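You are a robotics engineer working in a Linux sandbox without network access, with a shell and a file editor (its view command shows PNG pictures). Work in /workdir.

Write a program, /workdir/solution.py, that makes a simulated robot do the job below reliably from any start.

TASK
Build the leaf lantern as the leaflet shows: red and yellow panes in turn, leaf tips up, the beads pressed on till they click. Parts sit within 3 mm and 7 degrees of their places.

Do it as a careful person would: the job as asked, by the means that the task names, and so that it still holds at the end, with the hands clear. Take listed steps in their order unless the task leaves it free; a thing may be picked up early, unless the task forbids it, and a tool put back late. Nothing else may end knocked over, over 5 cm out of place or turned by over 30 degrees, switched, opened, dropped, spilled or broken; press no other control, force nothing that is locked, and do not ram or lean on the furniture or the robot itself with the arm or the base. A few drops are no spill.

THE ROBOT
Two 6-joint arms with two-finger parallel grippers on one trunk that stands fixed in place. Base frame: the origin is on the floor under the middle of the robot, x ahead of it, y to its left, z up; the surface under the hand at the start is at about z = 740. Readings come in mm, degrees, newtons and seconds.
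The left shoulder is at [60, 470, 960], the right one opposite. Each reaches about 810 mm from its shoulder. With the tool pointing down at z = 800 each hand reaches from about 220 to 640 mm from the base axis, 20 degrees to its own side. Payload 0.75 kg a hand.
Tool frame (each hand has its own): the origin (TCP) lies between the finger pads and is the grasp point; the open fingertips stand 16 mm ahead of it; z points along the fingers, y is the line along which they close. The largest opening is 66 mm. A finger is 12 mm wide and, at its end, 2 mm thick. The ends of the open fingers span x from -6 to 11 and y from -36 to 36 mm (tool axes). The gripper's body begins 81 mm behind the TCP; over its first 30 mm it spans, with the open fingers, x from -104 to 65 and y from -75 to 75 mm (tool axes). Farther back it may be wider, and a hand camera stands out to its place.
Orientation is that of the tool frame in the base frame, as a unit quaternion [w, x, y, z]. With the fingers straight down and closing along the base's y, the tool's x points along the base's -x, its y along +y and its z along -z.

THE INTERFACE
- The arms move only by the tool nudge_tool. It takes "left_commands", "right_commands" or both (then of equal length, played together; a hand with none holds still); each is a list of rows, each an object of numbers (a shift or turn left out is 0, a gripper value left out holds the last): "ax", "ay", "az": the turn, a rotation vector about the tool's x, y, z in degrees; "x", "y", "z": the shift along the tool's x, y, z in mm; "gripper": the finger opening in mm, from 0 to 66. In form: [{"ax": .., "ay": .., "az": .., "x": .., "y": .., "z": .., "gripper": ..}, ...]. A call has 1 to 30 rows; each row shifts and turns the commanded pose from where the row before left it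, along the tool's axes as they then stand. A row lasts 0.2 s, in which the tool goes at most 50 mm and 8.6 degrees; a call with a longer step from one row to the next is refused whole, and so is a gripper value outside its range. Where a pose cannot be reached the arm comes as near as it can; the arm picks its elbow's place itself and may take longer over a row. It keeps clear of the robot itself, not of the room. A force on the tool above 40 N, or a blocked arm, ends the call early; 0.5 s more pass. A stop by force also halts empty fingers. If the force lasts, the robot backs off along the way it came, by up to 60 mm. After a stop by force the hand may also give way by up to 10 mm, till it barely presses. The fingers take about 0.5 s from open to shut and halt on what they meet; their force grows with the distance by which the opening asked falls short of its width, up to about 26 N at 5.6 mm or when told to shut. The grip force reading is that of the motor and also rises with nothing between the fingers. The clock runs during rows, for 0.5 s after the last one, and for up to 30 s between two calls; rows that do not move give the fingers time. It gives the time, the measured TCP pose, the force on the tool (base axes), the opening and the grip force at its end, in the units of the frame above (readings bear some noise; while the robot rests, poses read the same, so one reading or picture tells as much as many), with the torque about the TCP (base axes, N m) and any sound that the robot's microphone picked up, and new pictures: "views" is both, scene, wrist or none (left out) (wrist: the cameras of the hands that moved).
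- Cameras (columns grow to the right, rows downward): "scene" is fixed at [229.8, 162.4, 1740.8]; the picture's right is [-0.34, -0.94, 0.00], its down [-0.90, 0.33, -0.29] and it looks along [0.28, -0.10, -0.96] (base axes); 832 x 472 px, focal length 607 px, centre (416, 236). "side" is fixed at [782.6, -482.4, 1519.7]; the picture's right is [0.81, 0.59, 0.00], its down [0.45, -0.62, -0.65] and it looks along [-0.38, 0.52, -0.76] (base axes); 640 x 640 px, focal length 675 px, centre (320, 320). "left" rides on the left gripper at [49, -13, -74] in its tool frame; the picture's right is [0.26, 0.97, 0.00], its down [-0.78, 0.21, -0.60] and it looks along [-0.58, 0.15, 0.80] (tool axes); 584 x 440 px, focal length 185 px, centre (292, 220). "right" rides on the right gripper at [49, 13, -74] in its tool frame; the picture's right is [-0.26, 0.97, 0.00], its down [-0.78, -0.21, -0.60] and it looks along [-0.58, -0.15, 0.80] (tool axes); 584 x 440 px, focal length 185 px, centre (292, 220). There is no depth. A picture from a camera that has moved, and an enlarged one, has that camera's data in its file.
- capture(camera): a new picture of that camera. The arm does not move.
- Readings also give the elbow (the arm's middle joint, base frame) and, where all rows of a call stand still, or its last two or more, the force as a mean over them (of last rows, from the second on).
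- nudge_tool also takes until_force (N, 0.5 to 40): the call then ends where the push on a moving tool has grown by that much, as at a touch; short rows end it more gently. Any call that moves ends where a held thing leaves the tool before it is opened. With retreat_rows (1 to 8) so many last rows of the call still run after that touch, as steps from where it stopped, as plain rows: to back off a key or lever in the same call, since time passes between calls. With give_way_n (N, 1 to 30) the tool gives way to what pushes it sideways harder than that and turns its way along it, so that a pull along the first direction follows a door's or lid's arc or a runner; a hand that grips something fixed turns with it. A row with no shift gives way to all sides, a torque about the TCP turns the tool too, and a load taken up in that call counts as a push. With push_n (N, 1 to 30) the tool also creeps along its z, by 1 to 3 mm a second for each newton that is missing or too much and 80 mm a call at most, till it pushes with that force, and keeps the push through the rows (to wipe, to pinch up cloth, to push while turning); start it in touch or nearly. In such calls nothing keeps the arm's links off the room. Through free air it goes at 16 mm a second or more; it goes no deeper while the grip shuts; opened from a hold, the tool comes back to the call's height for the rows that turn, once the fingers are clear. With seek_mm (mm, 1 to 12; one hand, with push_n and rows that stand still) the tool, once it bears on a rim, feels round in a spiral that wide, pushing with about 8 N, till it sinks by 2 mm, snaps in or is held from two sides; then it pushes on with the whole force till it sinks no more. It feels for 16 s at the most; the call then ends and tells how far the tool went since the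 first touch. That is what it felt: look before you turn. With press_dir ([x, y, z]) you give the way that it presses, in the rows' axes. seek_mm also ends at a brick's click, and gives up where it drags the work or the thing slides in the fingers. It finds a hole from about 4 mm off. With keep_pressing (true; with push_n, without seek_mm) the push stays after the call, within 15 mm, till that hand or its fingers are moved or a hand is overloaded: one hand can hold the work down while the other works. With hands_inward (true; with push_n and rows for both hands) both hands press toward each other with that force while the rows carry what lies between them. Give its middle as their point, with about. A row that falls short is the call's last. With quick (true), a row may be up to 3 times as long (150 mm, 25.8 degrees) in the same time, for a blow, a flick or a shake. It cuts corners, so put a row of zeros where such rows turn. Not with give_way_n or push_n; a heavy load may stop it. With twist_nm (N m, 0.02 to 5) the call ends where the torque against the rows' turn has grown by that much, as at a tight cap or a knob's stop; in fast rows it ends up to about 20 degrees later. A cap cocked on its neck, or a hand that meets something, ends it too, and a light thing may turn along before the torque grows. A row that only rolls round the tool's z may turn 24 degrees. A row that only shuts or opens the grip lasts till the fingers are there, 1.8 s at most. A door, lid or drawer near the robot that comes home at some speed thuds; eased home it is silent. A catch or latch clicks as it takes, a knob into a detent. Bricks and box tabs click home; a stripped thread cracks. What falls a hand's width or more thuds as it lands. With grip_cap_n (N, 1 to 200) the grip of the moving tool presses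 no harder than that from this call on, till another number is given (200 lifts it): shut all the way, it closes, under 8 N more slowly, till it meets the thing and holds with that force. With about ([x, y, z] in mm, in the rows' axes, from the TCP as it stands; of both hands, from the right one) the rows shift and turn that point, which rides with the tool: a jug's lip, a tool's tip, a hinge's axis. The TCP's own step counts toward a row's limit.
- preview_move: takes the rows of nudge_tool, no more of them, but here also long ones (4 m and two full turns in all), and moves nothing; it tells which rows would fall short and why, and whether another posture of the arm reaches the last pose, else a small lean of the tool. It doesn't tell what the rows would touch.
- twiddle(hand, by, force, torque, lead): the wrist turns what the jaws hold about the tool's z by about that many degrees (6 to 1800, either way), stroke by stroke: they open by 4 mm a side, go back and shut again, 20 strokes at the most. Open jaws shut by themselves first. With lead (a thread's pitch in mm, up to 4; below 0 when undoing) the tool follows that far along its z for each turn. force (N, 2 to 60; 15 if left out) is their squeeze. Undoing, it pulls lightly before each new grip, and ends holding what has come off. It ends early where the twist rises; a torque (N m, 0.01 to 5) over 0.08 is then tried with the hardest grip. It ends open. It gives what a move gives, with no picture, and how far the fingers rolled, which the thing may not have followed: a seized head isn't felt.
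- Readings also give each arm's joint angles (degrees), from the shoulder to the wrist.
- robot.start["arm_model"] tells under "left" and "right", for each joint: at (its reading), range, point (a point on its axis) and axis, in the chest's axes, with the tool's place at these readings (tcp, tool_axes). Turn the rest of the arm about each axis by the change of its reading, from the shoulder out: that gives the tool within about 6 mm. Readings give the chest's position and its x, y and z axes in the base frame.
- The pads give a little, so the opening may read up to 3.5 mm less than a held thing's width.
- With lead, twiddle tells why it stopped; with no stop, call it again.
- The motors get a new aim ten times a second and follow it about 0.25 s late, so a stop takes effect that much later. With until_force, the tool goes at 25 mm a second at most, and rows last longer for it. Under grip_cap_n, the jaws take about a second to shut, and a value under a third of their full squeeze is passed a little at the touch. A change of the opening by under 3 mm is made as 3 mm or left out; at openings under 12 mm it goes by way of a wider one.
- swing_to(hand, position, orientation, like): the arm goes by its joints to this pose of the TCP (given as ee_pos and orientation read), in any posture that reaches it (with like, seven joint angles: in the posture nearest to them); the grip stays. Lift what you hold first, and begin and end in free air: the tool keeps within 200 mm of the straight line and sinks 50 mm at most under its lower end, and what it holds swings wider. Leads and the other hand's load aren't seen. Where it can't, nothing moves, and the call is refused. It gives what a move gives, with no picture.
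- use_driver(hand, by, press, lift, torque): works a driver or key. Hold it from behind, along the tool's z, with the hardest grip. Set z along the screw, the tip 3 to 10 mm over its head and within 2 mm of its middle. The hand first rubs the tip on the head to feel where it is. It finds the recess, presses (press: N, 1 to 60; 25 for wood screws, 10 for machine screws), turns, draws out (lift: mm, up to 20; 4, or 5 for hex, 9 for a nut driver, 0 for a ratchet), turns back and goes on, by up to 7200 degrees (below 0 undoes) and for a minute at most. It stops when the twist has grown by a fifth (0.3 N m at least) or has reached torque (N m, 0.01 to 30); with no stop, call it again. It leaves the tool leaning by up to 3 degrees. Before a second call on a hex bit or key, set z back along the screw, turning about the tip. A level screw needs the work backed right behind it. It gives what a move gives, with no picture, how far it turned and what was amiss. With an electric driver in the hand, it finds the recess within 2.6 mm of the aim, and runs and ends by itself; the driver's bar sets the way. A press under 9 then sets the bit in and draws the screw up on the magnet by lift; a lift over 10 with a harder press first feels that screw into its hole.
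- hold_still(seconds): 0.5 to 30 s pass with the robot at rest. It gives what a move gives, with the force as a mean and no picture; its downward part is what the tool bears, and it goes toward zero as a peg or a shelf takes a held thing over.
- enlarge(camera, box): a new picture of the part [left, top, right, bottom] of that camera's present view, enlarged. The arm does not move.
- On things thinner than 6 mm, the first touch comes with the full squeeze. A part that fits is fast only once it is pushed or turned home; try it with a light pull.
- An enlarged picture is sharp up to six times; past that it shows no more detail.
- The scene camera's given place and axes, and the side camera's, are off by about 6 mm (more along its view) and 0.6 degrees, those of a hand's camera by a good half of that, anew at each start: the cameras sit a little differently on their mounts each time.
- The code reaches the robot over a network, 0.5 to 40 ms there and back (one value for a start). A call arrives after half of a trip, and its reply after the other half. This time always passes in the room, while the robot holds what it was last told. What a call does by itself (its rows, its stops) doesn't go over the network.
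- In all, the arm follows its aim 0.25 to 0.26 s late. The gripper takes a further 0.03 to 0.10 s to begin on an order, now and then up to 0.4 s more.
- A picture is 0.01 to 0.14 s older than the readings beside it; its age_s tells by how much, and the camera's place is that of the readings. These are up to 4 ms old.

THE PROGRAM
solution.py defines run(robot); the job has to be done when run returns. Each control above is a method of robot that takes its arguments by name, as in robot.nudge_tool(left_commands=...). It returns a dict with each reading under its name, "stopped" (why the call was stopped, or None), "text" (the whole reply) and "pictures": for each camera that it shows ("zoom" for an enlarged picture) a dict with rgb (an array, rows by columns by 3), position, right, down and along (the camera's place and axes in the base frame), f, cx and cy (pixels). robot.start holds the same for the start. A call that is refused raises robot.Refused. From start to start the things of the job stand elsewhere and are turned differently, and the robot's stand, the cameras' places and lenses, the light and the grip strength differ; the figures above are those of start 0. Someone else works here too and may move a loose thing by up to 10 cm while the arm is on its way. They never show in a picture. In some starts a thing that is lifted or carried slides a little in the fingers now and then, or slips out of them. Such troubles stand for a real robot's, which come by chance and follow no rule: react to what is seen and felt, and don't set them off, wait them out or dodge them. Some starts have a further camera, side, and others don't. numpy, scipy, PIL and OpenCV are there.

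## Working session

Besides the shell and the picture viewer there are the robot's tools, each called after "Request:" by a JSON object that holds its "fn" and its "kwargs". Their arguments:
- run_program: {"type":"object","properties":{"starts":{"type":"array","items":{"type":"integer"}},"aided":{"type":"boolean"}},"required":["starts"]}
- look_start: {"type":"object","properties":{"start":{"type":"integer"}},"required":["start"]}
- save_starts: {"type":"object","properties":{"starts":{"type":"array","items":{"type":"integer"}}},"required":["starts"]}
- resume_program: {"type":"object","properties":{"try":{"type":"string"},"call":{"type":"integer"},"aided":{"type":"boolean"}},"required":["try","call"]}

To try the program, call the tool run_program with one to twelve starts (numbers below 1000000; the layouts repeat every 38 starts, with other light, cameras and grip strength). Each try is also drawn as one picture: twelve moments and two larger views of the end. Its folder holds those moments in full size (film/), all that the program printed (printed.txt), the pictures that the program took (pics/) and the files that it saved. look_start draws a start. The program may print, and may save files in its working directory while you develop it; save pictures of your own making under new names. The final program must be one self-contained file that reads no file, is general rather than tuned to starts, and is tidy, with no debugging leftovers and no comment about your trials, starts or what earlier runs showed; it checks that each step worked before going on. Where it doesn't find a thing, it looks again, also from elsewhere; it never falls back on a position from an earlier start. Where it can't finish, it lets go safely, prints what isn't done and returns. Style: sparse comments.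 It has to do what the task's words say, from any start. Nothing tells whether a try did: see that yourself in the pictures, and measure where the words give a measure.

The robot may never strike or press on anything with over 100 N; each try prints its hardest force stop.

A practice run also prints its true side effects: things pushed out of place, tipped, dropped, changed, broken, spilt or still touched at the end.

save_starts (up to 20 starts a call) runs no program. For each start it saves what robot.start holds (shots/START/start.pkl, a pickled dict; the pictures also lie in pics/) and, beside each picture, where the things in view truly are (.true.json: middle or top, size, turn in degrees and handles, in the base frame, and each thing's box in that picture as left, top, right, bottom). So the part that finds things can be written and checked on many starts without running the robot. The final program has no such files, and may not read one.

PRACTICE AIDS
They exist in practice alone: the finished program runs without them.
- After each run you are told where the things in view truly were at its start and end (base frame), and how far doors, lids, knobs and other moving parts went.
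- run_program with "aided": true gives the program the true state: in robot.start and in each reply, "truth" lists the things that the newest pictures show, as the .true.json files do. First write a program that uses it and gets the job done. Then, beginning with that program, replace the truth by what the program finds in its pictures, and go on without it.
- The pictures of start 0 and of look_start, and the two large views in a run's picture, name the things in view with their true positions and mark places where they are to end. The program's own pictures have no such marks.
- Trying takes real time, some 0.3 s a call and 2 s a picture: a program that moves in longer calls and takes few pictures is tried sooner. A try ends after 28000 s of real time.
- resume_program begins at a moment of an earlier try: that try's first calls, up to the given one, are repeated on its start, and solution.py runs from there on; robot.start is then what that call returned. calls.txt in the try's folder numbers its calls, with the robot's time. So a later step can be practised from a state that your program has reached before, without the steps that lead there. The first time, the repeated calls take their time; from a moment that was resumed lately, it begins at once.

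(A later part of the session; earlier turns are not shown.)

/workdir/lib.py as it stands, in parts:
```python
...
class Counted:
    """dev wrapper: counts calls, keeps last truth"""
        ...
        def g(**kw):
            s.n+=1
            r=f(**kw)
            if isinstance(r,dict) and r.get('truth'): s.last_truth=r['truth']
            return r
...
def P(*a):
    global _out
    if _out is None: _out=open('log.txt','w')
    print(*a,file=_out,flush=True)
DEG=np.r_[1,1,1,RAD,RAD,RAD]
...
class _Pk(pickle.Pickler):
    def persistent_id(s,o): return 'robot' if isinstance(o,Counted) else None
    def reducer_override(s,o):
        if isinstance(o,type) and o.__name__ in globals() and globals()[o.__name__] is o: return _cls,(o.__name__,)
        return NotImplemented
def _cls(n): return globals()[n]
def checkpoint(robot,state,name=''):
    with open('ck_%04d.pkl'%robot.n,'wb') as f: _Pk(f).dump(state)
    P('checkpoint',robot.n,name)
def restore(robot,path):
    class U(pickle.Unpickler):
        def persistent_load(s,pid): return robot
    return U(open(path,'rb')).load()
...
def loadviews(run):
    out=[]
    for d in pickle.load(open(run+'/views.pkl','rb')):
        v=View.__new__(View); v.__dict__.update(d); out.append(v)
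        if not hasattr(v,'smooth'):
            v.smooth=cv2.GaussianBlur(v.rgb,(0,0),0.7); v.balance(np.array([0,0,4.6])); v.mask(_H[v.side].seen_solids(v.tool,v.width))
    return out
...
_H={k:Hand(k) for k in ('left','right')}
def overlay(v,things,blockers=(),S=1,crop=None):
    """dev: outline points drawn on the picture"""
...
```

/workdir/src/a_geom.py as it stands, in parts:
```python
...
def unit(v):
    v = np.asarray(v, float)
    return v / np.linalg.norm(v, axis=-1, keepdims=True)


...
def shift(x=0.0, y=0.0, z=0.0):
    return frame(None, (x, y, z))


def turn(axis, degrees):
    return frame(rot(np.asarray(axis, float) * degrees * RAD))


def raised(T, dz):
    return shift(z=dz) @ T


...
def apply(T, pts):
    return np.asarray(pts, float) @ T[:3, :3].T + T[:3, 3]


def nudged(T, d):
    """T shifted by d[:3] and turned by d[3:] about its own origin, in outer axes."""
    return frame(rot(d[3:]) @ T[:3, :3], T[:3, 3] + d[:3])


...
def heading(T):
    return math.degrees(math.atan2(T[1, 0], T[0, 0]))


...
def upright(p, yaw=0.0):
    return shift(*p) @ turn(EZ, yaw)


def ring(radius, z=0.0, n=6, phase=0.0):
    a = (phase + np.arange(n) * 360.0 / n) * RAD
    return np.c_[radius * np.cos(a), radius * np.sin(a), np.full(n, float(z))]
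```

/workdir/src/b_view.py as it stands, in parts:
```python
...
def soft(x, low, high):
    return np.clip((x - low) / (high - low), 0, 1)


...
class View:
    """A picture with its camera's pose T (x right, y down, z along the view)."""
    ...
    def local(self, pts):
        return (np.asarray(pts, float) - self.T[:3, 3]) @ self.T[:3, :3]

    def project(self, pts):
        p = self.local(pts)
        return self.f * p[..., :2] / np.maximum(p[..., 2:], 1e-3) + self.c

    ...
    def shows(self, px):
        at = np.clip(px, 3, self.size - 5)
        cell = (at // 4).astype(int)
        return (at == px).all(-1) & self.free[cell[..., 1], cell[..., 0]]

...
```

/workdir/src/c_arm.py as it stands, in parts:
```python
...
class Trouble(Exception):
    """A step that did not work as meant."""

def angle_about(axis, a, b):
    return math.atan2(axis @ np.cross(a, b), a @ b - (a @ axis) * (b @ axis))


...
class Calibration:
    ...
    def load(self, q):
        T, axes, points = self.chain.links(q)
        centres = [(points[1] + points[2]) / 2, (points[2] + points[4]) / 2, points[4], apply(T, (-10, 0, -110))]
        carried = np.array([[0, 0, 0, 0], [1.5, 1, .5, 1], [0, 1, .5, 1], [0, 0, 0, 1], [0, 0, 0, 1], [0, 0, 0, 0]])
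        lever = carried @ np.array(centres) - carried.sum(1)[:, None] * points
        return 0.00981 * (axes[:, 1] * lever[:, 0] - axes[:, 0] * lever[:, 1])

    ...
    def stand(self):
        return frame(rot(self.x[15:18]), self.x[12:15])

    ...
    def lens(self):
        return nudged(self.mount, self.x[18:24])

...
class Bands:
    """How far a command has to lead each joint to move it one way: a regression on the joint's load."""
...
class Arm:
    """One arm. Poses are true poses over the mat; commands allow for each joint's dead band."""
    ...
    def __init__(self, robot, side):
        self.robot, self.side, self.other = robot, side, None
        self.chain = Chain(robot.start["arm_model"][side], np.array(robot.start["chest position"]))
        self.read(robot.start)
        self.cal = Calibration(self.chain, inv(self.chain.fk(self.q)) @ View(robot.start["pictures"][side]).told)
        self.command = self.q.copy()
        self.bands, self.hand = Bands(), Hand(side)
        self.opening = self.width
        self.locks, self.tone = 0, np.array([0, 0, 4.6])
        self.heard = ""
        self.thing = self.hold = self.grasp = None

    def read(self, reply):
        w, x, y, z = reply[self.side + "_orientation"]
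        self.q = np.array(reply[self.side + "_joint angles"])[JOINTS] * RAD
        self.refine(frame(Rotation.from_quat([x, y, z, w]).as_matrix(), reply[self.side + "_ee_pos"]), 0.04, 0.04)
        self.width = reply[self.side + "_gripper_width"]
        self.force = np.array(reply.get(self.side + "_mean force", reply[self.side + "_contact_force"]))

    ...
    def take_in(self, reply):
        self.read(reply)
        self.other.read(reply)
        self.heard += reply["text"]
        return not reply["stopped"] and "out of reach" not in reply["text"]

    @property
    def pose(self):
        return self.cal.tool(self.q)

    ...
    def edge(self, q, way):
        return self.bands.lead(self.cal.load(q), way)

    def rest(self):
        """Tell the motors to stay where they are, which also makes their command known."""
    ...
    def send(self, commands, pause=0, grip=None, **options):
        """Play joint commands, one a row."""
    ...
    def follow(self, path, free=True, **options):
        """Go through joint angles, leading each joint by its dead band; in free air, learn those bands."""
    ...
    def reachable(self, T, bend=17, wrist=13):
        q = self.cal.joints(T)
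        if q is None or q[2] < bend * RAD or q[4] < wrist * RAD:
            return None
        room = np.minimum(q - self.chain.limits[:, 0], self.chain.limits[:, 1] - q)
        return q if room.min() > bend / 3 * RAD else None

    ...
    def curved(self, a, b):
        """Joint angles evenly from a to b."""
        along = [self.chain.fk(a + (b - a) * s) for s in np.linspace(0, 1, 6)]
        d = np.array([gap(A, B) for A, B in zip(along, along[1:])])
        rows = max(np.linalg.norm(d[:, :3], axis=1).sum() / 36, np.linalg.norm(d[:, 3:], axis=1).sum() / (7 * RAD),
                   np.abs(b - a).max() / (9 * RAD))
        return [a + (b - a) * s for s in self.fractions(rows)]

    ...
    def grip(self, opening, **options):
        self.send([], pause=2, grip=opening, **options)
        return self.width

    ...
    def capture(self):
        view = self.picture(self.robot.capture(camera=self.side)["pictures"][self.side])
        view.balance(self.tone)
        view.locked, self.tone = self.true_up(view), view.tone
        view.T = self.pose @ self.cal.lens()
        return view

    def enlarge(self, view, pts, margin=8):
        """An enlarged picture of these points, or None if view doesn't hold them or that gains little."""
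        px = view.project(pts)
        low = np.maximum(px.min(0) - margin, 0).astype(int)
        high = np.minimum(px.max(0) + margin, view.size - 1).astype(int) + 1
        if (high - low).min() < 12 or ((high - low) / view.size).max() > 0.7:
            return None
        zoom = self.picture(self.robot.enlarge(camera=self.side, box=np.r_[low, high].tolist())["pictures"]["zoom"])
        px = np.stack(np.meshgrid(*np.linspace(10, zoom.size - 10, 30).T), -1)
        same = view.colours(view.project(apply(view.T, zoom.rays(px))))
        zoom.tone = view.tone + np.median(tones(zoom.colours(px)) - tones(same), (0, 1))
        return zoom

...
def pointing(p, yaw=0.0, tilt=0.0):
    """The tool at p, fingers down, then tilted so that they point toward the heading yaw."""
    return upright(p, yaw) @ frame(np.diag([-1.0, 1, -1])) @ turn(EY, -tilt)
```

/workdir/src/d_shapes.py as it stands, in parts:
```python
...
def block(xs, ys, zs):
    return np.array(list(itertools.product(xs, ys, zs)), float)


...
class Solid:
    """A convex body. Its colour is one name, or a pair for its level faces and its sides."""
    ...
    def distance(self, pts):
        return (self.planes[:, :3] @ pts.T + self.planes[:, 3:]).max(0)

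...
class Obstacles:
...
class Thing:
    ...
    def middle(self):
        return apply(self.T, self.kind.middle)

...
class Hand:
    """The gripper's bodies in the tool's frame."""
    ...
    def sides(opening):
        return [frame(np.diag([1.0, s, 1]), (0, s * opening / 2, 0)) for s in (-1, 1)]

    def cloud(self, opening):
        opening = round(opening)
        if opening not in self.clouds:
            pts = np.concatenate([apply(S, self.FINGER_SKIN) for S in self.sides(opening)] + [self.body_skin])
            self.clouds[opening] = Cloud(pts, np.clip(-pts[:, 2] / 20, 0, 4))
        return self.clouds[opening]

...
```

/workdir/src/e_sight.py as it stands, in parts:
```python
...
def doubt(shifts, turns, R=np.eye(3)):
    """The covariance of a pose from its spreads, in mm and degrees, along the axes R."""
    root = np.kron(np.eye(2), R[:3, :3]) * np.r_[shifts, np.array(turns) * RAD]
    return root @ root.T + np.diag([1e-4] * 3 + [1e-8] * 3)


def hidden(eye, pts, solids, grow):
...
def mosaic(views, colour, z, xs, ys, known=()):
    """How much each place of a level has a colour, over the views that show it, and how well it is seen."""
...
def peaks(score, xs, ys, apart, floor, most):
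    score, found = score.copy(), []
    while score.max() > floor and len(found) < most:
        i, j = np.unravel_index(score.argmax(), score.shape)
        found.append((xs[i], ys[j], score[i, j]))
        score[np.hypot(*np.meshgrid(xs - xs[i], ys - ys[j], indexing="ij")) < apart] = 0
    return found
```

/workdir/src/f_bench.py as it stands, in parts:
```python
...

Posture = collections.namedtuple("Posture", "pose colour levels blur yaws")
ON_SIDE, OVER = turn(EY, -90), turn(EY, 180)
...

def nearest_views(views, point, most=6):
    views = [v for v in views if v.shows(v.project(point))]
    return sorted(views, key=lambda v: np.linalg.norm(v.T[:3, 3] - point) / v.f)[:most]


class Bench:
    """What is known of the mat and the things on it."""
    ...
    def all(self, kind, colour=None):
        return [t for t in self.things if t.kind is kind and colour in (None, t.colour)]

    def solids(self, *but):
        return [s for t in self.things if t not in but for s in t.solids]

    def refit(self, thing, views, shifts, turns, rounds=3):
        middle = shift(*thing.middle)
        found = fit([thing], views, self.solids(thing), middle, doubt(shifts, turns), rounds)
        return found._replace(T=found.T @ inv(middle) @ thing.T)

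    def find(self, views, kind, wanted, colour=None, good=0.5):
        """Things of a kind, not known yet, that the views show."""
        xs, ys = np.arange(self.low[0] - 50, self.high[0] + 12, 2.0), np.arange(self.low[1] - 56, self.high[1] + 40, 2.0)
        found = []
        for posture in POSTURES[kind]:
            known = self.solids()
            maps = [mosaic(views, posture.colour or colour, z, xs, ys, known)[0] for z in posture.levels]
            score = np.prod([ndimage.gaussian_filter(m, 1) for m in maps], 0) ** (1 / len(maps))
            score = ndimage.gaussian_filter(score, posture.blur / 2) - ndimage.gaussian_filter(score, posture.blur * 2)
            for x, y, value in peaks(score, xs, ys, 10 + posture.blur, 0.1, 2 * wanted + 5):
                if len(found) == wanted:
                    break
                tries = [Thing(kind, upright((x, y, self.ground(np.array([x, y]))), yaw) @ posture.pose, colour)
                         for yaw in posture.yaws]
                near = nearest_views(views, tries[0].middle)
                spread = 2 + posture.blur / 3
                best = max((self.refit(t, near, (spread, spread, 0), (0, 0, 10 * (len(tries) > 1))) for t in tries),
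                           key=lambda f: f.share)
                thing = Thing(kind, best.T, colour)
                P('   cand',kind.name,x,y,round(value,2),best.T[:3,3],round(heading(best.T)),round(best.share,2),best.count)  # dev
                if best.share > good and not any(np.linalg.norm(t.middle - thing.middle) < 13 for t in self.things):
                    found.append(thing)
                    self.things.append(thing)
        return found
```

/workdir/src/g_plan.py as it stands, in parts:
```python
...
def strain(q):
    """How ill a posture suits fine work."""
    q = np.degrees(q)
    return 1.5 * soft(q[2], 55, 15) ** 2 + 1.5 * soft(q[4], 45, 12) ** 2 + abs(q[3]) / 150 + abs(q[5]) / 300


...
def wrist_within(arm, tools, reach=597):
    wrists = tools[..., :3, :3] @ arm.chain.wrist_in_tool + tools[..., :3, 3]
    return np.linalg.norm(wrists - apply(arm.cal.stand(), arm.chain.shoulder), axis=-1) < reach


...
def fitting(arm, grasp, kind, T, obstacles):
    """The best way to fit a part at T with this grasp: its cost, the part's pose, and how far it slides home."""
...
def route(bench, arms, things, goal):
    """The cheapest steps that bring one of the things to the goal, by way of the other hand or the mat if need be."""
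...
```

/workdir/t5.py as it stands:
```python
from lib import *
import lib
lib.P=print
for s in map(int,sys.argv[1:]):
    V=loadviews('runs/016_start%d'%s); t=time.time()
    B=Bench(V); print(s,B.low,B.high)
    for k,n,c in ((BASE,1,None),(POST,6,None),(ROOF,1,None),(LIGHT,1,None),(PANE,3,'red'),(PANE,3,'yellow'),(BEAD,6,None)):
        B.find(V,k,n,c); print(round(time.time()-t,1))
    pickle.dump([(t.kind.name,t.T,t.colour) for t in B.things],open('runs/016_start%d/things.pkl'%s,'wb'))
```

```bash
cd /workdir; python3 - <<'E'
s=open('src/f_bench.py').read()
a=s.index("Posture ="); b=s.index("def nearest_views")
s=s[:a]+'''# A way for a thing to rest. Its cues are colours (None for a pane's own) at heights, each with a radius.
Posture = collections.namedtuple("Posture", "pose cues yaws")
ON_SIDE, OVER = turn(EY, -90), turn(EY, 180)
ALL_ROUND, SIXTH = range(0, 360, 30), range(0, 60, 15)
POSTURES = {
    BASE: [Posture(np.eye(4), [("wood", BASE_TOP, 35)], SIXTH)],
    POST: [Posture(shift(z=0.5), [("brown", z, 3) for z in (30, 55, 80, 100)], SIXTH)],
    ROOF: [Posture(np.eye(4), [("brown", 17, 6), ("brown", 29, 6), ("wood", ROOF_THICK, 25)], SIXTH)],
    LIGHT: [Posture(np.eye(4), [("white", 17, 9)], [0])],
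    PANE: [Posture(np.eye(4), [(None, z, 3) for z in (40, 50, 75)], range(0, 180, 30))],
    BEAD: [Posture(np.eye(4), [("orange", 6, 4)], [0])],
}


'''+s[b:]
a=s.index("        xs, ys = np.arange(self.low[0] - 50"); b=s.index("                if len(found) == wanted")
s=s[:a]+'''        xs, ys = (np.arange(a - 80, b + 80, 2.0) for a, b in zip(self.low, self.high))
        region = np.outer((xs > self.low[0] - 50) & (xs < self.high[0] + 15), (ys > self.low[1] - 60) & (ys < self.high[1] + 45))
        found = []
        for posture in POSTURES[kind]:
            score = np.prod([ndimage.gaussian_filter(mosaic(views, name or colour, z, xs, ys, self.solids())[0], radius / 2)
                             for name, z, radius in posture.cues], 0) ** (1 / len(posture.cues))
            size = posture.cues[0][2]
            score = (score - ndimage.gaussian_filter(score, size * 2)) * region
            for x, y, value in peaks(score, xs, ys, 10 + size, 0.12, 2 * wanted + 5):
'''+s[b:]
s=s.replace("spread = 2 + posture.blur / 3","spread = 2 + size / 3")
s+='''
    def add_holders(self):
        """The racks and stands under the posts and panes."""
        posts = self.all(POST)
        for post in posts:
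            to = min((p.middle - post.middle for p in posts if p is not post), key=np.linalg.norm, default=EY)
            self.things.append(Thing(RACK, upright(post.T[:3, 3], math.degrees(math.atan2(to[1], to[0])))))
        self.things += [Thing(STAND, pane.T) for pane in self.all(PANE)]
'''
open('src/f_bench.py','w').write(s)
E
python3 t5.py 4 16 7 8 11 15 | grep -e 'cand roof' -e 'cand pane' -e 'cand tea' | cut -c1-90 | awk '{printf "%s %s %s | ", $2,$(NF-1),$NF} END {print ""}'
cat > t6.py <<'E'
# offline planning check over base positions
from lib import *
class FakeRobot: n=0
def sim(s,dx,dy,verbose=False):
    L,R,truth=restore(FakeRobot(),'runs/016_start%d/ck_0036.pkl'%s)
    for a in (L,R): a.hand=Hand(a.side); a.bands=Bands(); a.grasp=None; a.cal.x[12:14]+=(-dx,-dy)
    B=Bench(loadviews('runs/016_start%d'%s)); K={k.name:k for k in (BASE,POST,ROOF,LIGHT,PANE,BEAD)}
    B.things=[Thing(K[n],T,c) for n,T,c in pickle.load(open('runs/016_start%d/things.pkl'%s,'rb'))]
    for p in B.all(POST): p.T=upright(p.T[:3,3],90)
    B.add_holders(); base=B.all(BASE)[0]; arms=(L,R)
    goals={LIGHT:[shift(z=BASE_TOP-RECESS)],POST:[S@upright((0,0,BASE_TOP-TENON),180) for S in SPOKES],
           PANE:[turn(EZ,30+60*k)@shift(PIN_RING*math.cos(30*RAD),0,BASE_TOP) for k in range(6)],ROOF:[shift(z=BASE_TOP-TENON+POST_TOP)],
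           BEAD:[S@shift(z=BASE_TOP-TENON+POST_TOP+ROOF_THICK) for S in SPOKES]}
    out=[]
    for kind,G in goals.items():
        G=[base.T@g for g in G]; todo=list(range(len(G))); t0=time.time()
        while todo and [t for t in B.all(kind) if t.slot is None]:
            def hard(k):
                c=[]
                for extra in ([s for j in todo if j!=k for s in Thing(kind,G[j]).solids],[]):
                    O=Obstacles(B.fixed+B.solids()+extra)
                    c.append(min([f[0] for a in arms for g in HANDLING[kind].grasps if (f:=fitting(a,g,kind,G[k],O))],default=99))
                return c[0]-c[1]+0.01*c[1]
            k=max(todo,key=hard) if len(todo)>1 else todo[0]; todo.remove(k)
            r=route(B,arms,[t for t in B.all(kind,('red','yellow')[k%2] if kind is PANE else None) if t.slot is None],G[k])
            if r is None: out.append('%s%d:NONE'%(kind.name[:4],k)); continue
            th,steps,c=r; th.T=G[k]; th.slot=k
            out.append('%s%d:'%(kind.name[:4],k)+'>'.join('%s%s%d'%(st.arm.side[0].upper(),'e' if st.grasp.width>50 else '',round(math.degrees(math.asin(-np.clip((st.T@st.grasp.pose)[2,0],-1,1))))) for st in steps if st.verb=='take' )+('d%d'%steps[-1].drop if steps[-1].drop else '')+'=%.0f'%c)
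        out.append('(%.0fs)'%(time.time()-t0))
    print(np.round(base.T[:2,3]-L.cal.x[12:14]),' '.join(out),flush=True)
if __name__=='__main__':
    for a in sys.argv[1:]: sim(*map(int,a.split(',')))
E
python3 t6.py 4,0,0 8,0,0 15,0,0
```

```text
roof 0.85 521 | tea 0.9 236 | pane 0.58 674 | pane 0.6 740 | pane 0.52 732 | pane 0.68 632 | pane 0.73 619 | pane 0.77 380 | roof 0.92 704 | tea 0.93 249 | pane 0.69 703 | pane 0.65 639 | pane 0.64 684 | pane 0.76 495 | pane 0.79 476 | pane 0.79 436 | roof 0.81 537 | tea 1.0 188 | pane 0.59 675 | pane 0.61 747 | pane 0.49 713 | pane 0.13 321 | pane 0.16 362 | pane 0.22 516 | pane 0.17 707 | pane 0.14 422 | pane 0.16 728 | pane 0.69 537 | pane 0.72 618 | pane 0.77 366 | roof 0.67 701 | tea 0.87 216 | pane 0.64 647 | pane 0.69 579 | pane 0.55 770 | pane 0.65 563 | pane 0.67 480 | pane 0.66 331 | roof 0.79 546 | tea 0.88 245 | pane 0.58 675 | pane 0.51 748 | pane 0.59 748 | pane 0.65 417 | pane 0.79 376 | pane 0.71 650 | roof 0.84 505 | tea 0.93 190 | pane 0.54 707 | pane 0.55 782 | pane 0.55 745 | pane 0.69 653 | pane 0.78 366 | pane 0.74 530 | 
[483.  90.] tea 0:L0=0 (0s) post5:L15=1 post0:L15=1 post4:L15=1 post1:L0=0 post2:L0=0 post3:L0=0 (8s) pane4:R42d32=4 pane5:R62>L67d24=11 pane3:Re30d40=5 pane0:Le42d40=7 pane1:R52d40=6 pane2:R42d32=4 (11s) roof0:L0=1 (0s) bead5:L20=2 bead4:R30=3 bead0:R0>L10=7 bead3:R20=3 bead1:R0>L0=7 bead2:R40=4 (23s)
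[540. -11.] tea 0:L30=2 (0s) post5:L52=4 post0:L42=2 post1:L15=1 post4:L42=3 post2:L30=1 (5s) pane3:R52=4 pane5:R15>L75>Re43d48=18 pane1:R42d32=4 pane0:Re52d40=8 pane4:R30d24=3 pane2:R30d8=2 (8s) roof0:L30=2 (0s) bead0:R40=4 bead5:R30=3 bead1:R40=4 bead4:R20=2 bead2:R20=3 (12s)
[487. 193.] tea 0:L0=0 (0s) post5:L0=0 post2:L0=0 post0:L0=0 post1:L0=0 post4:L0=0 post3:L0=0 (8s) pane4:L0=1 pane5:Le30d40=5 pane1:R62>L67d24=11 pane2:L30d24=3 pane3:Re52d40=7 pane0:R62>L67d24=11 (14s) roof0:L0=0 (0s) bead5:L30=3 bead4:L40=4 bead3:L40=4 bead1:L40=4 bead0:R0>L0=7 (21s)
```

```bash
cd /workdir; (python3 t6.py 4,-50,0 4,-50,-50 4,-50,-100 4,-50,50 4,0,100 > /tmp/a.txt &  python3 t6.py 4,0,-50 4,50,100 4,50,0 4,50,-100 4,50,-50 > /tmp/b.txt; wait); cat /tmp/a.txt /tmp/b.txt
```

```text
[433.  90.] tea 0:L0=0 (0s) post5:L15=1 post4:L0=0 post0:L0=0 post1:L0=0 post2:L0=0 post3:L0=0 (10s) pane4:R30d24=3 pane5:R52d40=6 pane3:Re30d40=5 pane1:R42d40=5 pane2:R30d24=3 pane0:Re52d40=7 (15s) roof0:L0=0 (0s) bead5:L10=1 bead4:R20=2 bead0:R0>L0=7 bead3:R20=3 bead1:R50=5 bead2:R30=3 (31s)
[433.  40.] tea 0:L0=0 (0s) post5:L15=1 post0:L15=1 post4:L15=1 post3:L0=0 post1:L0=0 post2:L0=0 (13s) pane5:R42d32=4 pane4:R15d32=3 pane3:Re15d40=4 pane0:Re42d40=6 pane1:R42d32=4 pane2:R15d8=2 (23s) roof0:L0=1 (0s) bead5:L20=2 bead4:R10=1 bead0:R40=4 bead3:R0=2 bead2:R20=3 bead1:R30=4 (40s)
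[433. -10.] tea 0:R15=1 (0s) post0:L15=1 post5:L42=3 post1:L0=0 post4:L30=2 post3:L15=1 post2:L0=0 (16s) pane5:R30d24=3 pane2:R15d8=2 pane0:Re30d40=5 pane4:R15d8=2 pane1:R30d24=3 pane3:R0=1 (25s) roof0:L15=1 (0s) bead0:R20=3 bead5:R10=2 bead1:R20=3 bead2:R10=2 bead3:R0=1 bead4:R0=2 (44s)
[433. 140.] tea 0:L0=0 (0s) post5:L0=0 post0:L0=0 post1:L0=0 post2:L0=0 post4:L0=0 post3:L0=0 (15s) pane4:L15d8=2 pane5:L30d24=4 pane1:R62>L67d24=11 pane2:L30d24=3 pane3:Re30d40=5 pane0:R62>L67d24=11 (30s) roof0:L0=0 (0s) bead5:L0=1 bead1:L40=4 bead0:L40=4 bead3:R30=3 bead2:R40=4 bead4:R30=3 (37s)
[483. 190.] tea 0:L0=0 (0s) post5:L0=0 post0:L0=0 post2:L0=0 post1:L0=0 post4:L0=0 post3:L0=0 (15s) pane4:L0=1 pane5:Le30d40=6 pane1:R62>L42d24=11 pane2:L30d24=3 pane3:Re52d40=7 pane0:R62>L42d24=11 (21s) roof0:L0=0 (0s) bead5:L0=1 bead4:L30=3 bead3:L30=3 bead1:R0>L0=7 bead2:R0>L0=7 bead0:R20>L0=8 (41s)
[483.  40.] tea 0:L15=1 (0s) post5:L30=2 post0:L15=1 post4:L30=2 post3:L15=1 post1:L0=0 post2:L0=0 (8s) pane5:R62d40=6 pane3:Re15d40=4 pane4:R30d24=3 pane2:R30d24=3 pane0:Re52d40=8 pane1:R42d32=4 (11s) roof0:L15=1 (0s) bead5:L30=3 bead0:R40=4 bead4:R20=2 bead3:R10=2 bead1:R50=5 bead2:R30=3 (20s)
[533. 190.] tea 0:L0=0 (0s) post5:L15=1 post0:L15=1 post4:L15=1 post2:L0=0 post3:L0=0 post1:L0=0 (9s) pane4:L30d8=4 pane5:R52>L54>R64>L42d24=21 pane3:NONE pane0:R62>L42d24=11 pane2:L42d32=5 pane1:NONE (18s) roof0:L0=0 (0s) bead5:L10=2 bead4:L40=4 bead0:L40=4 bead1:R0>L0=7 bead3:R10>L0=7 bead2:R40>L0=10 (30s)
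[533.  90.] tea 0:L15=1 (0s) post5:L30=2 post0:L15=1 post4:L30=2 post3:L15=1 post1:L0=0 post2:L15=1 (11s) pane5:R52>L69d40=11 pane4:R42d40=5 pane3:Re42d40=7 pane2:R52d32=6 pane0:R62>L67d24=10 pane1:Re42>Le54>Re67>Le70>R43d40=32 (14s) roof0:L15=1 (0s) bead5:L30=3 bead4:R30=3 bead0:R0>L20=8 bead3:R30=3 bead1:R0>L0=7 bead2:R50=5 (30s)
[533. -10.] tea 0:R30=2 (0s) post5:L52=4 post0:L42=3 post1:L15=1 post4:L42=3 post2:L15=1 post3:L42=3 (9s) pane5:R0>L65>Re43d48=18 pane1:R42d32=4 pane3:Re30d40=5 pane0:Re52d40=8 pane2:R30d24=3 pane4:R30d24=3 (18s) roof0:L30=2 (0s) bead0:R40=4 bead5:R30=3 bead1:R40=4 bead4:R20=2 bead2:R20=3 bead3:R10=2 (23s)
[533.  40.] tea 0:L15=2 (0s) post5:L42=3 post0:L30=2 post4:L30=2 post3:L15=1 post1:L15=1 post2:L15=1 (9s) pane5:R42>L54d40=12 pane4:R42d32=4 pane1:R42d40=5 pane2:R42d32=4 pane3:Re30d40=5 pane0:Re62d48=9 (12s) roof0:L30=2 (0s) bead5:L40=4 bead0:R0>L30=9 bead4:R20=3 bead3:R20=3 bead1:R60=6 bead2:R30=4 (29s)
```

```bash
cd /workdir; cat > src/h_moves.py <<'E'


# ---------------------------------------------------------------- moving about

def room(arm, T, obstacles, opening, enough=ROOMY + 1):
    least = obstacles.room(arm.hand.cloud(opening), T, enough)
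    return obstacles.room(arm.thing.kind.cloud, T @ arm.hold, least) if arm.thing else least


def inward(arm, T):
    return unit((apply(arm.cal.stand(), arm.chain.shoulder) - T[:3, 3]) * (1, 1, 0))


def way_out(arm, T, obstacles, opening):
    """A pose with room all round that a straight line from T reaches."""
    start = room(arm, T, obstacles, opening)
    if start >= ROOMY:
        return T
    ways = [EZ, -T[:3, 2]] + [unit(EZ + k * inward(arm, T)) for k in (0.4, 1, 2.5)]
    for slack in (0, 3):
        for way in ways:
            for far in range(6, 220, 6):
                end = shift(*way * far) @ T
                here = room(arm, end, obstacles, opening)
                if here < min(start, 4) - 0.5 - slack or arm.reachable(end, 9, 7) is None:
                    break
                if here >= ROOMY:
                    return end
    raise Trouble("the %s hand has no free way" % arm.side)


def way_between(arm, A, B, obstacles, opening):
    """Joint angles from one roomy pose to another, over what lies between."""
    def aside(T, up, back):
        for pull in range(0, 240, 30):
            q = arm.reachable(shift(*up * EZ + pull * inward(arm, T)) @ T @ shift(z=-back))
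            if q is not None:
                return [q]
        return []

    a, b = arm.reachable(A, 3, 2), arm.reachable(B, 3, 2)
    if a is not None and b is not None:
        for up, back in ((0, 0), (35, 0), (70, 0), (0, 70), (110, 0), (60, 90), (170, 0), (0, 150), (240, 0)):
            for first, last in ((0, 0),) if up + back == 0 else ((0, 1), (1, 0), (1, 1)):
                stations = [a] + aside(A, up, back) * first + aside(B, up, back) * last + [b]
                checks = (q for p, r in zip(stations, stations[1:])
                          for q in np.linspace(p, r, 2 + int(np.abs(r - p) @ (40, 40, 25, 15, 18, 8))))
                if all(room(arm, arm.cal.tool(q), obstacles, opening) > ROOMY - 3 for q in checks):
                    return [q for p, r in zip(stations, stations[1:]) for q in arm.curved(p, r)]
    raise Trouble("the %s hand finds no way there" % arm.side)


def vantage(arms, obstacles, point, distances, before=()):
    """An arm and a pose that show a point, if possible from another side than the eyes before."""
    found = []
    for arm, yaw, tilt, far in itertools.product(arms, ALL_ROUND, (0, 25, 50), distances):
        T = pointing(point, yaw, tilt) @ shift(z=-far)
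        q = arm.reachable(T, 25, 20) if wrist_within(arm, T) else None
        if q is not None:
            eye = (T @ arm.cal.lens())[:3, 3]
            alike = max([soft(unit(eye - point) @ unit(e - point), 0.5, 1) for e in before], default=0)
            found.append((strain(q) + tilt / 60 + far / 80 + 4 * alike + (arm.parked and 0.5), arm, T, eye))
    near = point + np.r_[ring(9), [EZ * 6]]
    solids = [(solid, inv(back)) for solid, back in obstacles.solids if solid.distance(apply(back, [point]))[0] > 0]
    best = None
    for cost, arm, T, eye in sorted(found, key=lambda f: f[0]):
        if best is not None and cost > best[0]:
            break
        if room(arm, T, obstacles, 66) >= ROOMY:
            cost += 6 * hidden(eye, near, solids, 0).mean()
            if best is None or cost < best[0]:
                best = cost, arm, T
    return best and best[1:]
E
cat > src/i_job.py <<'E'


# ---------------------------------------------------------------- the job

POST_FOOT = BASE_TOP - TENON
SLOTS = {
    LIGHT: [shift(z=BASE_TOP - RECESS)],
    POST: [S @ upright((0, 0, POST_FOOT), 180) for S in SPOKES],
    PANE: [turn(EZ, 30 + 60 * k) @ shift(PIN_RING * math.cos(30 * RAD), 0, BASE_TOP) for k in range(6)],
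    ROOF: [shift(z=POST_FOOT + POST_TOP)],
    BEAD: [S @ shift(z=POST_FOOT + POST_TOP + ROOF_THICK) for S in SPOKES],
}
PARTS = [(BASE, 1, None), (POST, 6, None), (ROOF, 1, None), (LIGHT, 1, None), (PANE, 3, "red"), (PANE, 3, "yellow")]
FIRST_LOOKS = [(330, 130, 175, -20, 0), (330, 130, 170, -95, 0), (350, 150, 170, 50, 0), (440, 50, 175, -25, 25),
               (290, 270, 170, 0, -20), (450, 240, 175, -10, 15)]


def corners(things):
    return np.concatenate([apply(t.T, t.kind.points) for t in things])


def like(kind, T, goal):
    """Of the poses that look like T, the nearest to the goal."""
    return max(T @ HANDLING[kind].turns, key=lambda pose: np.trace(pose[:3, :3].T @ goal[:3, :3]))


class Job:
    def __init__(self, robot):
        self.arms = left, right = Arm(robot, "left"), Arm(robot, "right")
        left.other, right.other = right, left
        self.bench = self.base = None

    # ------------------------------------------------------------ moving

    def obstacles(self, arm):
        return Obstacles(self.bench.fixed + self.bench.solids(arm.thing) + arm.other.solids())

    def moved(self, arm, done):
        """After a move: is all well with the arm and what it holds?"""
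        if arm.thing:
            arm.thing.T = arm.pose @ arm.hold
            if arm.width < arm.held_width - min(4, arm.held_width / 2):
                thing, arm.thing = arm.thing, None
                raise Lost(thing, "slipped out of the fingers")
        if not done:
            raise Trouble("the %s arm was stopped" % arm.side)

    def line(self, arm, T, **options):
        self.moved(arm, arm.line(T, **options))

    def settle(self, arm, T, tip=(0, 0, 0), tol=(0.6, 1.5, 0.8)):
        off = arm.settle(T, tip, tol)
        self.moved(arm, True)
        return off

    def travel(self, arm, T, opening=None, parking=False):
        if not (parking or arm.other.parked or arm.other.thing):
            self.park(arm.other)
        obstacles, width = self.obstacles(arm), opening or arm.width
        A, B = way_out(arm, arm.pose, obstacles, arm.width), way_out(arm, T, obstacles, width)
        path = way_between(arm, A, B, obstacles, max(width, arm.width))
        arm.parked = False
        if np.abs(gap(arm.pose, A)).max() > 1:
            self.line(arm, A)
        self.moved(arm, arm.follow(path, grip=opening, pause=1))
        if B is not T:
            self.line(arm, T, pause=1)

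    def park(self, arm):
        sign = 1 if arm.side == "left" else -1
        T = pointing((280, sign * 440, 270), -sign * 20)
        if self.bench:
            self.travel(arm, T, None if arm.thing else 66, parking=True)
        else:
            arm.follow(arm.curved(arm.q, arm.reachable(T)))
        arm.parked = True

    # ------------------------------------------------------------ looking

    def survey(self):
        """Calibrate both arms on the mat's grid, and find the kit."""
        views = []
        for arm in self.arms:
            arm.rest()
        for arm, sign in zip(self.arms, (1, -1)):
            self.park(arm.other)
            if arm.other.locks:
                arm.cal.x[12:18] = arm.other.cal.x[12:18]
            for x, y, z, yaw, tilt in FIRST_LOOKS:
                arm.follow(arm.curved(arm.q, arm.reachable(pointing((x, sign * y, z), sign * yaw, tilt))), pause=1)
                views.append(arm.capture())
            arm.parked = False
            if arm.locks < 3:
                raise Trouble("the mat's grid was not found")
        views = [v for v in views if v.locked]
        for attempt in range(4):
            self.bench = bench = Bench(views)
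            unknown = Solid(block((0, 900), (-900, 900), (0, 135)))
            bench.fixed.append((unknown, np.eye(4)))
            views += self.sweep(attempt, views)
            self.bench = bench = Bench(views)
            missing = [kind.name for kind, count, colour in PARTS if len(bench.find(views, kind, count, colour)) < count]
            if not missing:
                break
        else:
            raise Trouble("not all of the kit was found: " + ", ".join(missing))
        bench.find(views, BEAD, 6, good=0.6)
        bench.add_holders()
        self.base = bench.all(BASE)[0]
        for post in bench.all(POST):  # dev
            post.T = upright(post.T[:3, 3], 90)  # dev

    def sweep(self, attempt, before):
        """Pictures of the mat's two ends; at later attempts of all of it, from new sides."""
        low, high, views = self.bench.low, self.bench.high, []
        for v in (0.04, 0.85) if attempt == 0 else (0.04, 0.25, 0.5, 0.75, 0.92):
            for u in (0.25, 0.75):
                point = np.r_[low + (high - low) * (u, v), 30]
                eyes = [w.T[:3, 3] for w in before + views if w.shows(w.project(point))]
                views += self.look_at(point, (130, 160, 200, 250), eyes)
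        return views

    def look_at(self, point, distances, before=(), close=None):
        free = [arm for arm in self.arms if not arm.thing]
        found = vantage(free, Obstacles(self.bench.fixed + self.bench.solids()), point, distances, before)
        if not found:
            return []
        self.travel(found[0], found[1], 66)
        return self.look(found[0], *([] if close is None else [close]))

    def look(self, arm, *closer):
        """A picture, and enlarged ones of these sets of points."""
        view = arm.capture()
        return [view] + [zoom for pts in closer if (zoom := arm.enlarge(view, pts))]

    def locate(self, arm, thing):
        """Look again at a thing that is about to be taken."""
        views, before = self.look(arm, corners([thing])), thing.T
        tilt = 2.0 if thing.kind is PANE else 0.7
        blockers = arm.other.solids()
        if arm.other.thing is thing:
            found = self.bench.refit(thing, views, (2, 2, 2), (2, 2, 2), blockers)
        else:
            found = self.bench.refit(thing, views, (1.5, 1.5, 0.2), (tilt, tilt, 3))
            if found.share < 0.6:
                wide = self.bench.refit(thing, views, (7, 7, 0.2), (tilt, tilt, 12))
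                found = wide if wide.share > found.share + 0.1 else found
        P('  locate', thing.kind.name, gap(before, found.T) / DEG, round(found.share, 2), found.count, views[0].locked)  # dev
        SHOW('locate', views, [Thing(thing.kind, found.T)], self.bench.solids(thing))  # dev
        if found.count > 20 and found.share < 0.3:
            raise Lost(thing, "is not where it was")
        thing.T = found.T
        if np.linalg.norm(corners([thing]) - apply(before, thing.kind.points), axis=1).max() > 9:
            raise Trouble("the %s has moved" % thing.kind.name)

    def feel_hold(self, arm, views, loose=1.0):
        """Measure how the thing lies in the fingers."""
        thing, tool = arm.thing, arm.pose
        thing.T, pad = tool @ arm.hold, tool @ shift(2, 0, 8)
        blockers = self.bench.solids(thing)
        found, wide = (fit([thing], views, blockers, pad, doubt(shifts, np.array(turns) * loose, tool))
                       for shifts, turns in (((1.2, 0.5, 1.2), (0.7, 2, 1)), ((5, 0.5, 5), (1, 10, 2))))
        found = wide if wide.share > found.share + 0.06 else found
        P('  hold', thing.kind.name, gap(inv(tool) @ pad, inv(tool) @ found.T) / DEG, round(found.share, 2), round(wide.share, 2), found.count, np.sqrt(np.diag(found.cov)) / DEG)  # dev
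        thing.T = found.T @ inv(pad) @ thing.T
        SHOW('hold', views, [thing], blockers)  # dev
        arm.hold = inv(tool) @ thing.T
        return found

    def lantern(self):
        return [t for t in self.bench.things if t is self.base or t.slot is not None]

    def feel_lantern(self, views):
        """Measure where the base and the parts on it are."""
        parts, before = self.lantern(), self.base.T
        blockers = self.bench.solids(*parts)
        found = fit(parts, views, blockers, before, doubt((0.6, 0.6, 0.15), (0.03, 0.03, 0.5)))
        if found.share < 0.5:
            wide = fit(parts, views, blockers, before, doubt((6, 6, 0.15), (0.03, 0.03, 5)))
            found = wide if wide.share > found.share + 0.1 else found
        P('  lantern', gap(before, found.T) / DEG, round(found.share, 2), found.count, views[0].locked)  # dev
        if found.count > 60 and found.share < 0.2:
            raise Lost(self.base, "is not where it was")
        self.put_lantern(upright((*found.T[:2, 3], before[2, 3]), heading(found.T)))
        SHOW('lantern', views, parts, blockers)  # dev

    def put_lantern(self, T):
        move = T @ inv(self.base.T)
        for part in self.lantern():
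            part.T = move @ part.T

    # ------------------------------------------------------------ handling

    def take(self, thing, arm, grasp, pose):
        thing.T = like(thing.kind, thing.T, pose)
        giver = arm.other if arm.other.thing is thing else None
        self.travel(arm, thing.T @ grasp.pose @ shift(z=-STAND_OFF), grasp.opening)
        self.locate(arm, thing)
        self.line(arm, thing.T @ grasp.pose @ shift(z=-20), step=12)
        self.settle(arm, thing.T @ grasp.pose @ shift(z=-20), tol=(1.2, 2, 1.5))
        self.locate(arm, thing)
        self.line(arm, thing.T @ grasp.pose, step=8)
        off = self.settle(arm, thing.T @ grasp.pose, tol=(0.8, 1, 1))
        seen = gap(inv(grasp.pose), inv(arm.pose) @ thing.T)
        width = arm.grip(0)
        P('  grip', arm.side, width, round(off, 2), seen / DEG)  # dev
        if not grasp.width - min(4, grasp.width * 0.7) < width < grasp.width + 2:
            self.let_go(arm, grasp)
            raise Trouble("the fingers missed the " + thing.kind.name)
        arm.thing, arm.grasp, arm.held_width = thing, grasp, width
        arm.hold = nudged(np.eye(4), np.r_[0, 0, 0, 0, seen[4], 0]) @ inv(grasp.pose)
        at = apply(inv(thing.T), apply(arm.pose, (2, 0, 8)))
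        arm.hold = shift(*((2, 0, 8) - apply(arm.hold, at)) * (1, 0, 1)) @ arm.hold
        thing.slot = None
        if giver:
            self.let_go(giver, giver.grasp)
            self.park(giver)
        else:
            self.line(arm, raised(arm.pose, HANDLING[thing.kind].lift), step=8, free=False, pause=1)
        self.feel_hold(arm, self.look(arm, corners([thing])))

    def let_go(self, arm, grasp):
        arm.thing = None
        arm.send([arm.q + arm.edge(arm.q, 0)], pause=3, grip=grasp.opening)
        arm.line(arm.pose @ shift(z=-STAND_OFF), step=12, pause=1)

    def offer(self, thing, arm, grasp, tool):
        self.travel(arm, tool)
        self.feel_hold(arm, self.look(arm, corners([thing])))

    def rest(self, thing, arm, grasp, pose):
        self.travel(arm, raised(pose, 15) @ inv(arm.hold))
        self.feel_hold(arm, self.look(arm, corners([thing])))
        self.settle(arm, raised(pose, 6) @ inv(arm.hold), tol=(3, 2, 1.5))
        self.line(arm, raised(pose, -0.7) @ inv(arm.hold), step=4, free=False)
        thing.T = upright((*thing.middle[:2] - apply(pose, thing.kind.middle)[:2], 0)) @ pose
        self.let_go(arm, grasp)

    def fit(self, thing, arm, grasp, pose, drop):
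        kind, handling = thing.kind, HANDLING[thing.kind]
        place = inv(self.base.T) @ pose

        def tool(height, aside=(0, 0)):
            return shift(*aside, height) @ self.base.T @ place @ inv(arm.hold)

        def error():
            return gap(self.base.T @ place, arm.pose @ arm.hold) / (1, 1, 1, RAD, RAD, RAD)

        def measure():
            foot = apply(thing.T, kind.points[kind.points[:, 2] < 25])
            views = self.look(arm, np.r_[foot, foot - (0, 0, 15)])
            self.feel_hold(arm, views)
            self.feel_lantern(views)

        self.travel(arm, tool(handling.clear + 5))
        measure()
        self.settle(arm, tool(handling.clear), arm.hold[:3, 3], (1, 2, 1))
        probe, aside = min(handling.entry, 8), np.zeros(2)
        for attempt in range(12):
            self.line(arm, tool(handling.entry + 4, aside), step=6)
            measure()
            off = self.settle(arm, tool(handling.entry + 3, aside), arm.hold[:3, 3], (0.45, 1.2, 0.7))
            P('  hover', error(), round(off, 2))  # dev
            self.line(arm, tool(handling.entry - probe, aside), step=4, free=False)
            P('  probe', error(), arm.force)  # dev
            measure()
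            P('  seen', error())  # dev
            if error()[2] < handling.entry - probe / 2:
                break
            aside = ring(0.5 + attempt * 0.1, 0, 1, 137 * attempt)[0, :2] * (attempt > 0)
        else:
            self.line(arm, tool(handling.clear))
            raise Trouble("the %s does not go in" % kind.name)
        self.line(arm, tool(drop - 1), step=10, free=False)
        P('  home', error(), arm.force, drop)  # dev
        thing.T = self.base.T @ place
        self.let_go(arm, grasp)
        views = self.look(arm, corners([thing]))
        found = self.bench.refit(thing, views, (1, 1, 1 + drop / 3), (1.5, 1.5, 2))
        P('  check', gap(thing.T, found.T) / DEG, round(found.share, 2), found.count)  # dev
        SHOW('check', views, [Thing(thing.kind, found.T)], self.bench.solids(thing))  # dev

    def hardest(self, kind, slots):
        """The open slot that would suffer most from being left to the last."""
        def cost(k, others):
            obstacles = Obstacles(self.bench.fixed + self.bench.solids() + [
                s for j in others if j != k for s in Thing(kind, self.base.T @ SLOTS[kind][j]).solids])
            best = 99
            for grasp in sorted(HANDLING[kind].grasps, key=lambda g: g.cost):
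                for arm in self.arms if grasp.cost < best else ():
                    best = min(best, (fitting(arm, grasp, kind, self.base.T @ SLOTS[kind][k], obstacles) or [99])[0])
            return best
        return max(slots, key=lambda k: cost(k, slots) - 0.99 * cost(k, ())) if len(slots) > 1 else slots[0]

    def fill(self, kind, k):
        loose = [t for t in self.bench.all(kind, ("red", "yellow")[k % 2] if kind is PANE else None) if t.slot is None]
        plan = route(self.bench, self.arms, loose, self.base.T @ SLOTS[kind][k])
        if plan is None:
            raise Trouble("no way to fit a " + kind.name)
        thing, steps, cost = plan
        P(kind.name, k, 'from', thing.T[:3, 3], round(cost, 1), [(s.verb, s.arm.side, s.grasp.width, round(math.degrees(math.asin(-(s.T @ s.grasp.pose)[2, 0]))), s.drop) for s in steps])  # dev
        for verb, *details in steps:
            getattr(self, verb)(thing, *details[:4 if verb == "fit" else 3])
        thing.slot = k
E
python3 - <<'E'
s=open('/workdir/src/c_arm.py').read()
s=s.replace('''def angle_about(''','''class Lost(Trouble):
    def __init__(self, thing, how):
        super().__init__("the %s %s" % (thing.kind.name, how))
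        self.thing = thing


def angle_about(''',1)
s=s.replace("self.thing = self.hold = self.grasp = None\n","self.thing = self.hold = self.grasp = self.held_width = None\n        self.parked = False\n")
s=s.replace('''        px = view.project(pts)
        low =''','''        px = view.project(pts[view.local(pts)[:, 2] > 5])
        if not len(px):
            return None
        low =''')
s=s.replace("        self.heard += reply[\"text\"]\n","        self.heard += reply[\"text\"]\n        ODD(reply)  # dev\n")
open('/workdir/src/c_arm.py','w').write(s)
s=open('/workdir/src/f_bench.py').read()
s=s.replace("def refit(self, thing, views, shifts, turns, rounds=3):","def refit(self, thing, views, shifts, turns, blockers=()):").replace("self.solids(thing), middle, doubt(shifts, turns), rounds)","self.solids(thing) + list(blockers), middle, doubt(shifts, turns))")
s=s.replace("good=0.5","good=0.42").replace("(0, 0, 10 * (len(tries) > 1)))","(tilt, tilt, 10 * (len(tries) > 1)))").replace("                spread = 2 + size / 3\n","                spread, tilt = 2 + size / 3, 1.5 * (kind is PANE)\n")
open('/workdir/src/f_bench.py','w').write(s)
s=open('/workdir/lib.py').read()
s=s.replace("def checkpoint(robot,state,name=''):","""_n=[0]
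def SHOW(name,views,things,blockers):
    v=views[-1]; _n[0]+=1; os.makedirs('show',exist_ok=True); fn='show/%03d_%s_%s'%(_n[0],name,things[-1].kind.name[:4])
    cv2.imwrite(fn+'.jpg',overlay(v,things,blockers)[...,::-1],[1,92]); print('    #%d'%_n[0],file=_out)
    if KEEP: pickle.dump(([dict(rgb=cv2.imencode('.png',w.rgb)[1],**{k:x for k,x in w.__dict__.items() if k not in('rgb','smooth')}) for w in views],[(t.kind.name,t.T) for t in things],[(s.points,T) for s,T in blockers]),open(fn+'.pkl','wb'))
KEEP=True
def loadshow(fn):
    V,TH,BL=pickle.load(open(fn,'rb')); out=[]
    for d in V:
        v=View.__new__(View); v.__dict__.update(d); v.rgb=cv2.imdecode(d['rgb'],1); v.smooth=cv2.GaussianBlur(v.rgb,(0,0),0.7); out.append(v)
    K={k.name:k for k in (BASE,POST,ROOF,LIGHT,PANE,BEAD)}
    return out,[Thing(K[n],T) for n,T in TH],[(Solid(p),T) for p,T in BL]
def ODD(r):
    o=[l for l in r['text'].split('\\n') if l.strip() and not l.startswith(('t:','left_','right_','chest','left joints','right joints','truth'))]
    if o or r['stopped']: P('  !!',r['stopped'],' | '.join(o)[:300])
def checkpoint(robot,state,name=''):""")
s=s.replace("""    def persistent_id(s,o): return 'robot' if isinstance(o,Counted) else None""","""    def persistent_id(s,o):
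        if isinstance(o,Counted): return 'robot'
        if isinstance(o,Kind): return 'K'+o.name
        if isinstance(o,Hand): return 'H'+('left' if o.body[-1].middle[1]<0 else 'right')""")
s=s.replace("def persistent_load(s,pid): return robot","def persistent_load(s,pid): return robot if pid=='robot' else _H[pid[1:]] if pid[0]=='H' else {k.name:k for k in (BASE,POST,ROOF,LIGHT,PANE,BEAD,RACK,STAND)}[pid[1:]]")
s=s.replace("P('checkpoint',robot.n,name)","P('checkpoint',robot.n,name,'cpu',round(time.process_time()))")
open('/workdir/lib.py','w').write(s)
E
cat > solution.py <<'E'
import sys; sys.path.insert(0,'/workdir')
from lib import *
import traceback
def run(robot):
    robot=Counted(robot); job=Job(robot)
    try:
        job.survey(); checkpoint(robot,job,'survey')
        for kind in (LIGHT,POST,PANE,ROOF):
            todo=list(range(len(SLOTS[kind])))
            while todo:
                k=job.hardest(kind,todo); todo.remove(k); job.fill(kind,k); checkpoint(robot,job,'%s %d'%(kind.name,k))
    except Exception: P(traceback.format_exc())
E
python3 -c "from lib import *"
```

```text
(no output)
```

Request:
{"fn": "run_program", "kwargs": {"starts": [4], "aided": true}}

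```text
start 4: the program ran to its end; ended at 376 s after 354 calls; force stops 0; side effects: lantern pane4 is still touched; lantern pane4 does not stay where it was left; picture: runs/017_start4/film.png
truly, at the start (base frame, mm): lantern base middle [482.0, 90.0, 763.0], turned -90.0 degrees; electric tea light middle [312.0, 194.0, 768.0], turned -86.0 degrees; grooved post middle [492.0, 370.0, 809.0], turned -90.0 degrees; grooved post middle [492.0, 315.0, 809.0], turned -90.0 degrees; grooved post middle [492.0, 260.0, 809.0], turned -90.0 degrees; grooved post middle [572.0, 370.0, 809.0], turned -90.0 degrees; grooved post middle [572.0, 315.0, 809.0], turned -90.0 degrees; grooved post middle [572.0, 260.0, 809.0], turned -90.0 degrees; red leaf pane middle [463.0, -55.0, 793.0], turned -90.0 degrees; yellow leaf pane middle [568.0, -55.0, 793.0], turned -90.0 degrees; red leaf pane middle [463.0, -140.0, 793.0], turned -90.0 degrees; yellow leaf pane middle [568.0, -140.0, 793.0], turned -90.0 degrees; red leaf pane middle [463.0, -225.0, 793.0], turned -90.0 degrees; yellow leaf pane middle [568.0, -225.0, 793.0], turned -90.0 degrees; lantern roof middle [377.0, 310.0, 764.0], turned -90.0 degrees; wooden bead middle [358.0, -69.0, 757.0], turned 126.0 degrees
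truly, at the end (base frame, mm): lantern base middle [477.0, 90.0, 763.0], turned -90.0 degrees; electric tea light middle [477.0, 90.0, 791.0], turned -86.0 degrees; grooved post middle [476.0, 152.0, 824.0], turned -149.0 degrees; grooved post middle [423.0, 59.0, 824.0], turned -150.0 degrees; grooved post middle [423.0, 121.0, 824.0], turned -89.0 degrees; grooved post middle [531.0, 59.0, 824.0], turned -150.0 degrees; grooved post middle [530.0, 121.0, 824.0], turned -89.0 degrees; grooved post middle [477.0, 28.0, 824.0], turned -90.0 degrees; red leaf pane middle [456.0, -57.0, 793.0], turned -91.0 degrees; yellow leaf pane middle [562.0, -58.0, 793.0], turned -91.0 degrees; red leaf pane middle [455.0, -142.0, 793.0], turned -91.0 degrees; yellow leaf pane middle [559.0, -143.0, 793.0], turned -91.0 degrees; red leaf pane middle [491.0, 38.0, 929.0], turned -151.0 degrees; yellow leaf pane middle [560.0, -228.0, 793.0], turned -91.0 degrees; lantern roof middle [375.0, 309.0, 764.0], turned -91.0 degrees; wooden bead middle [352.0, -70.0, 757.0], turned 126.0 degrees
```

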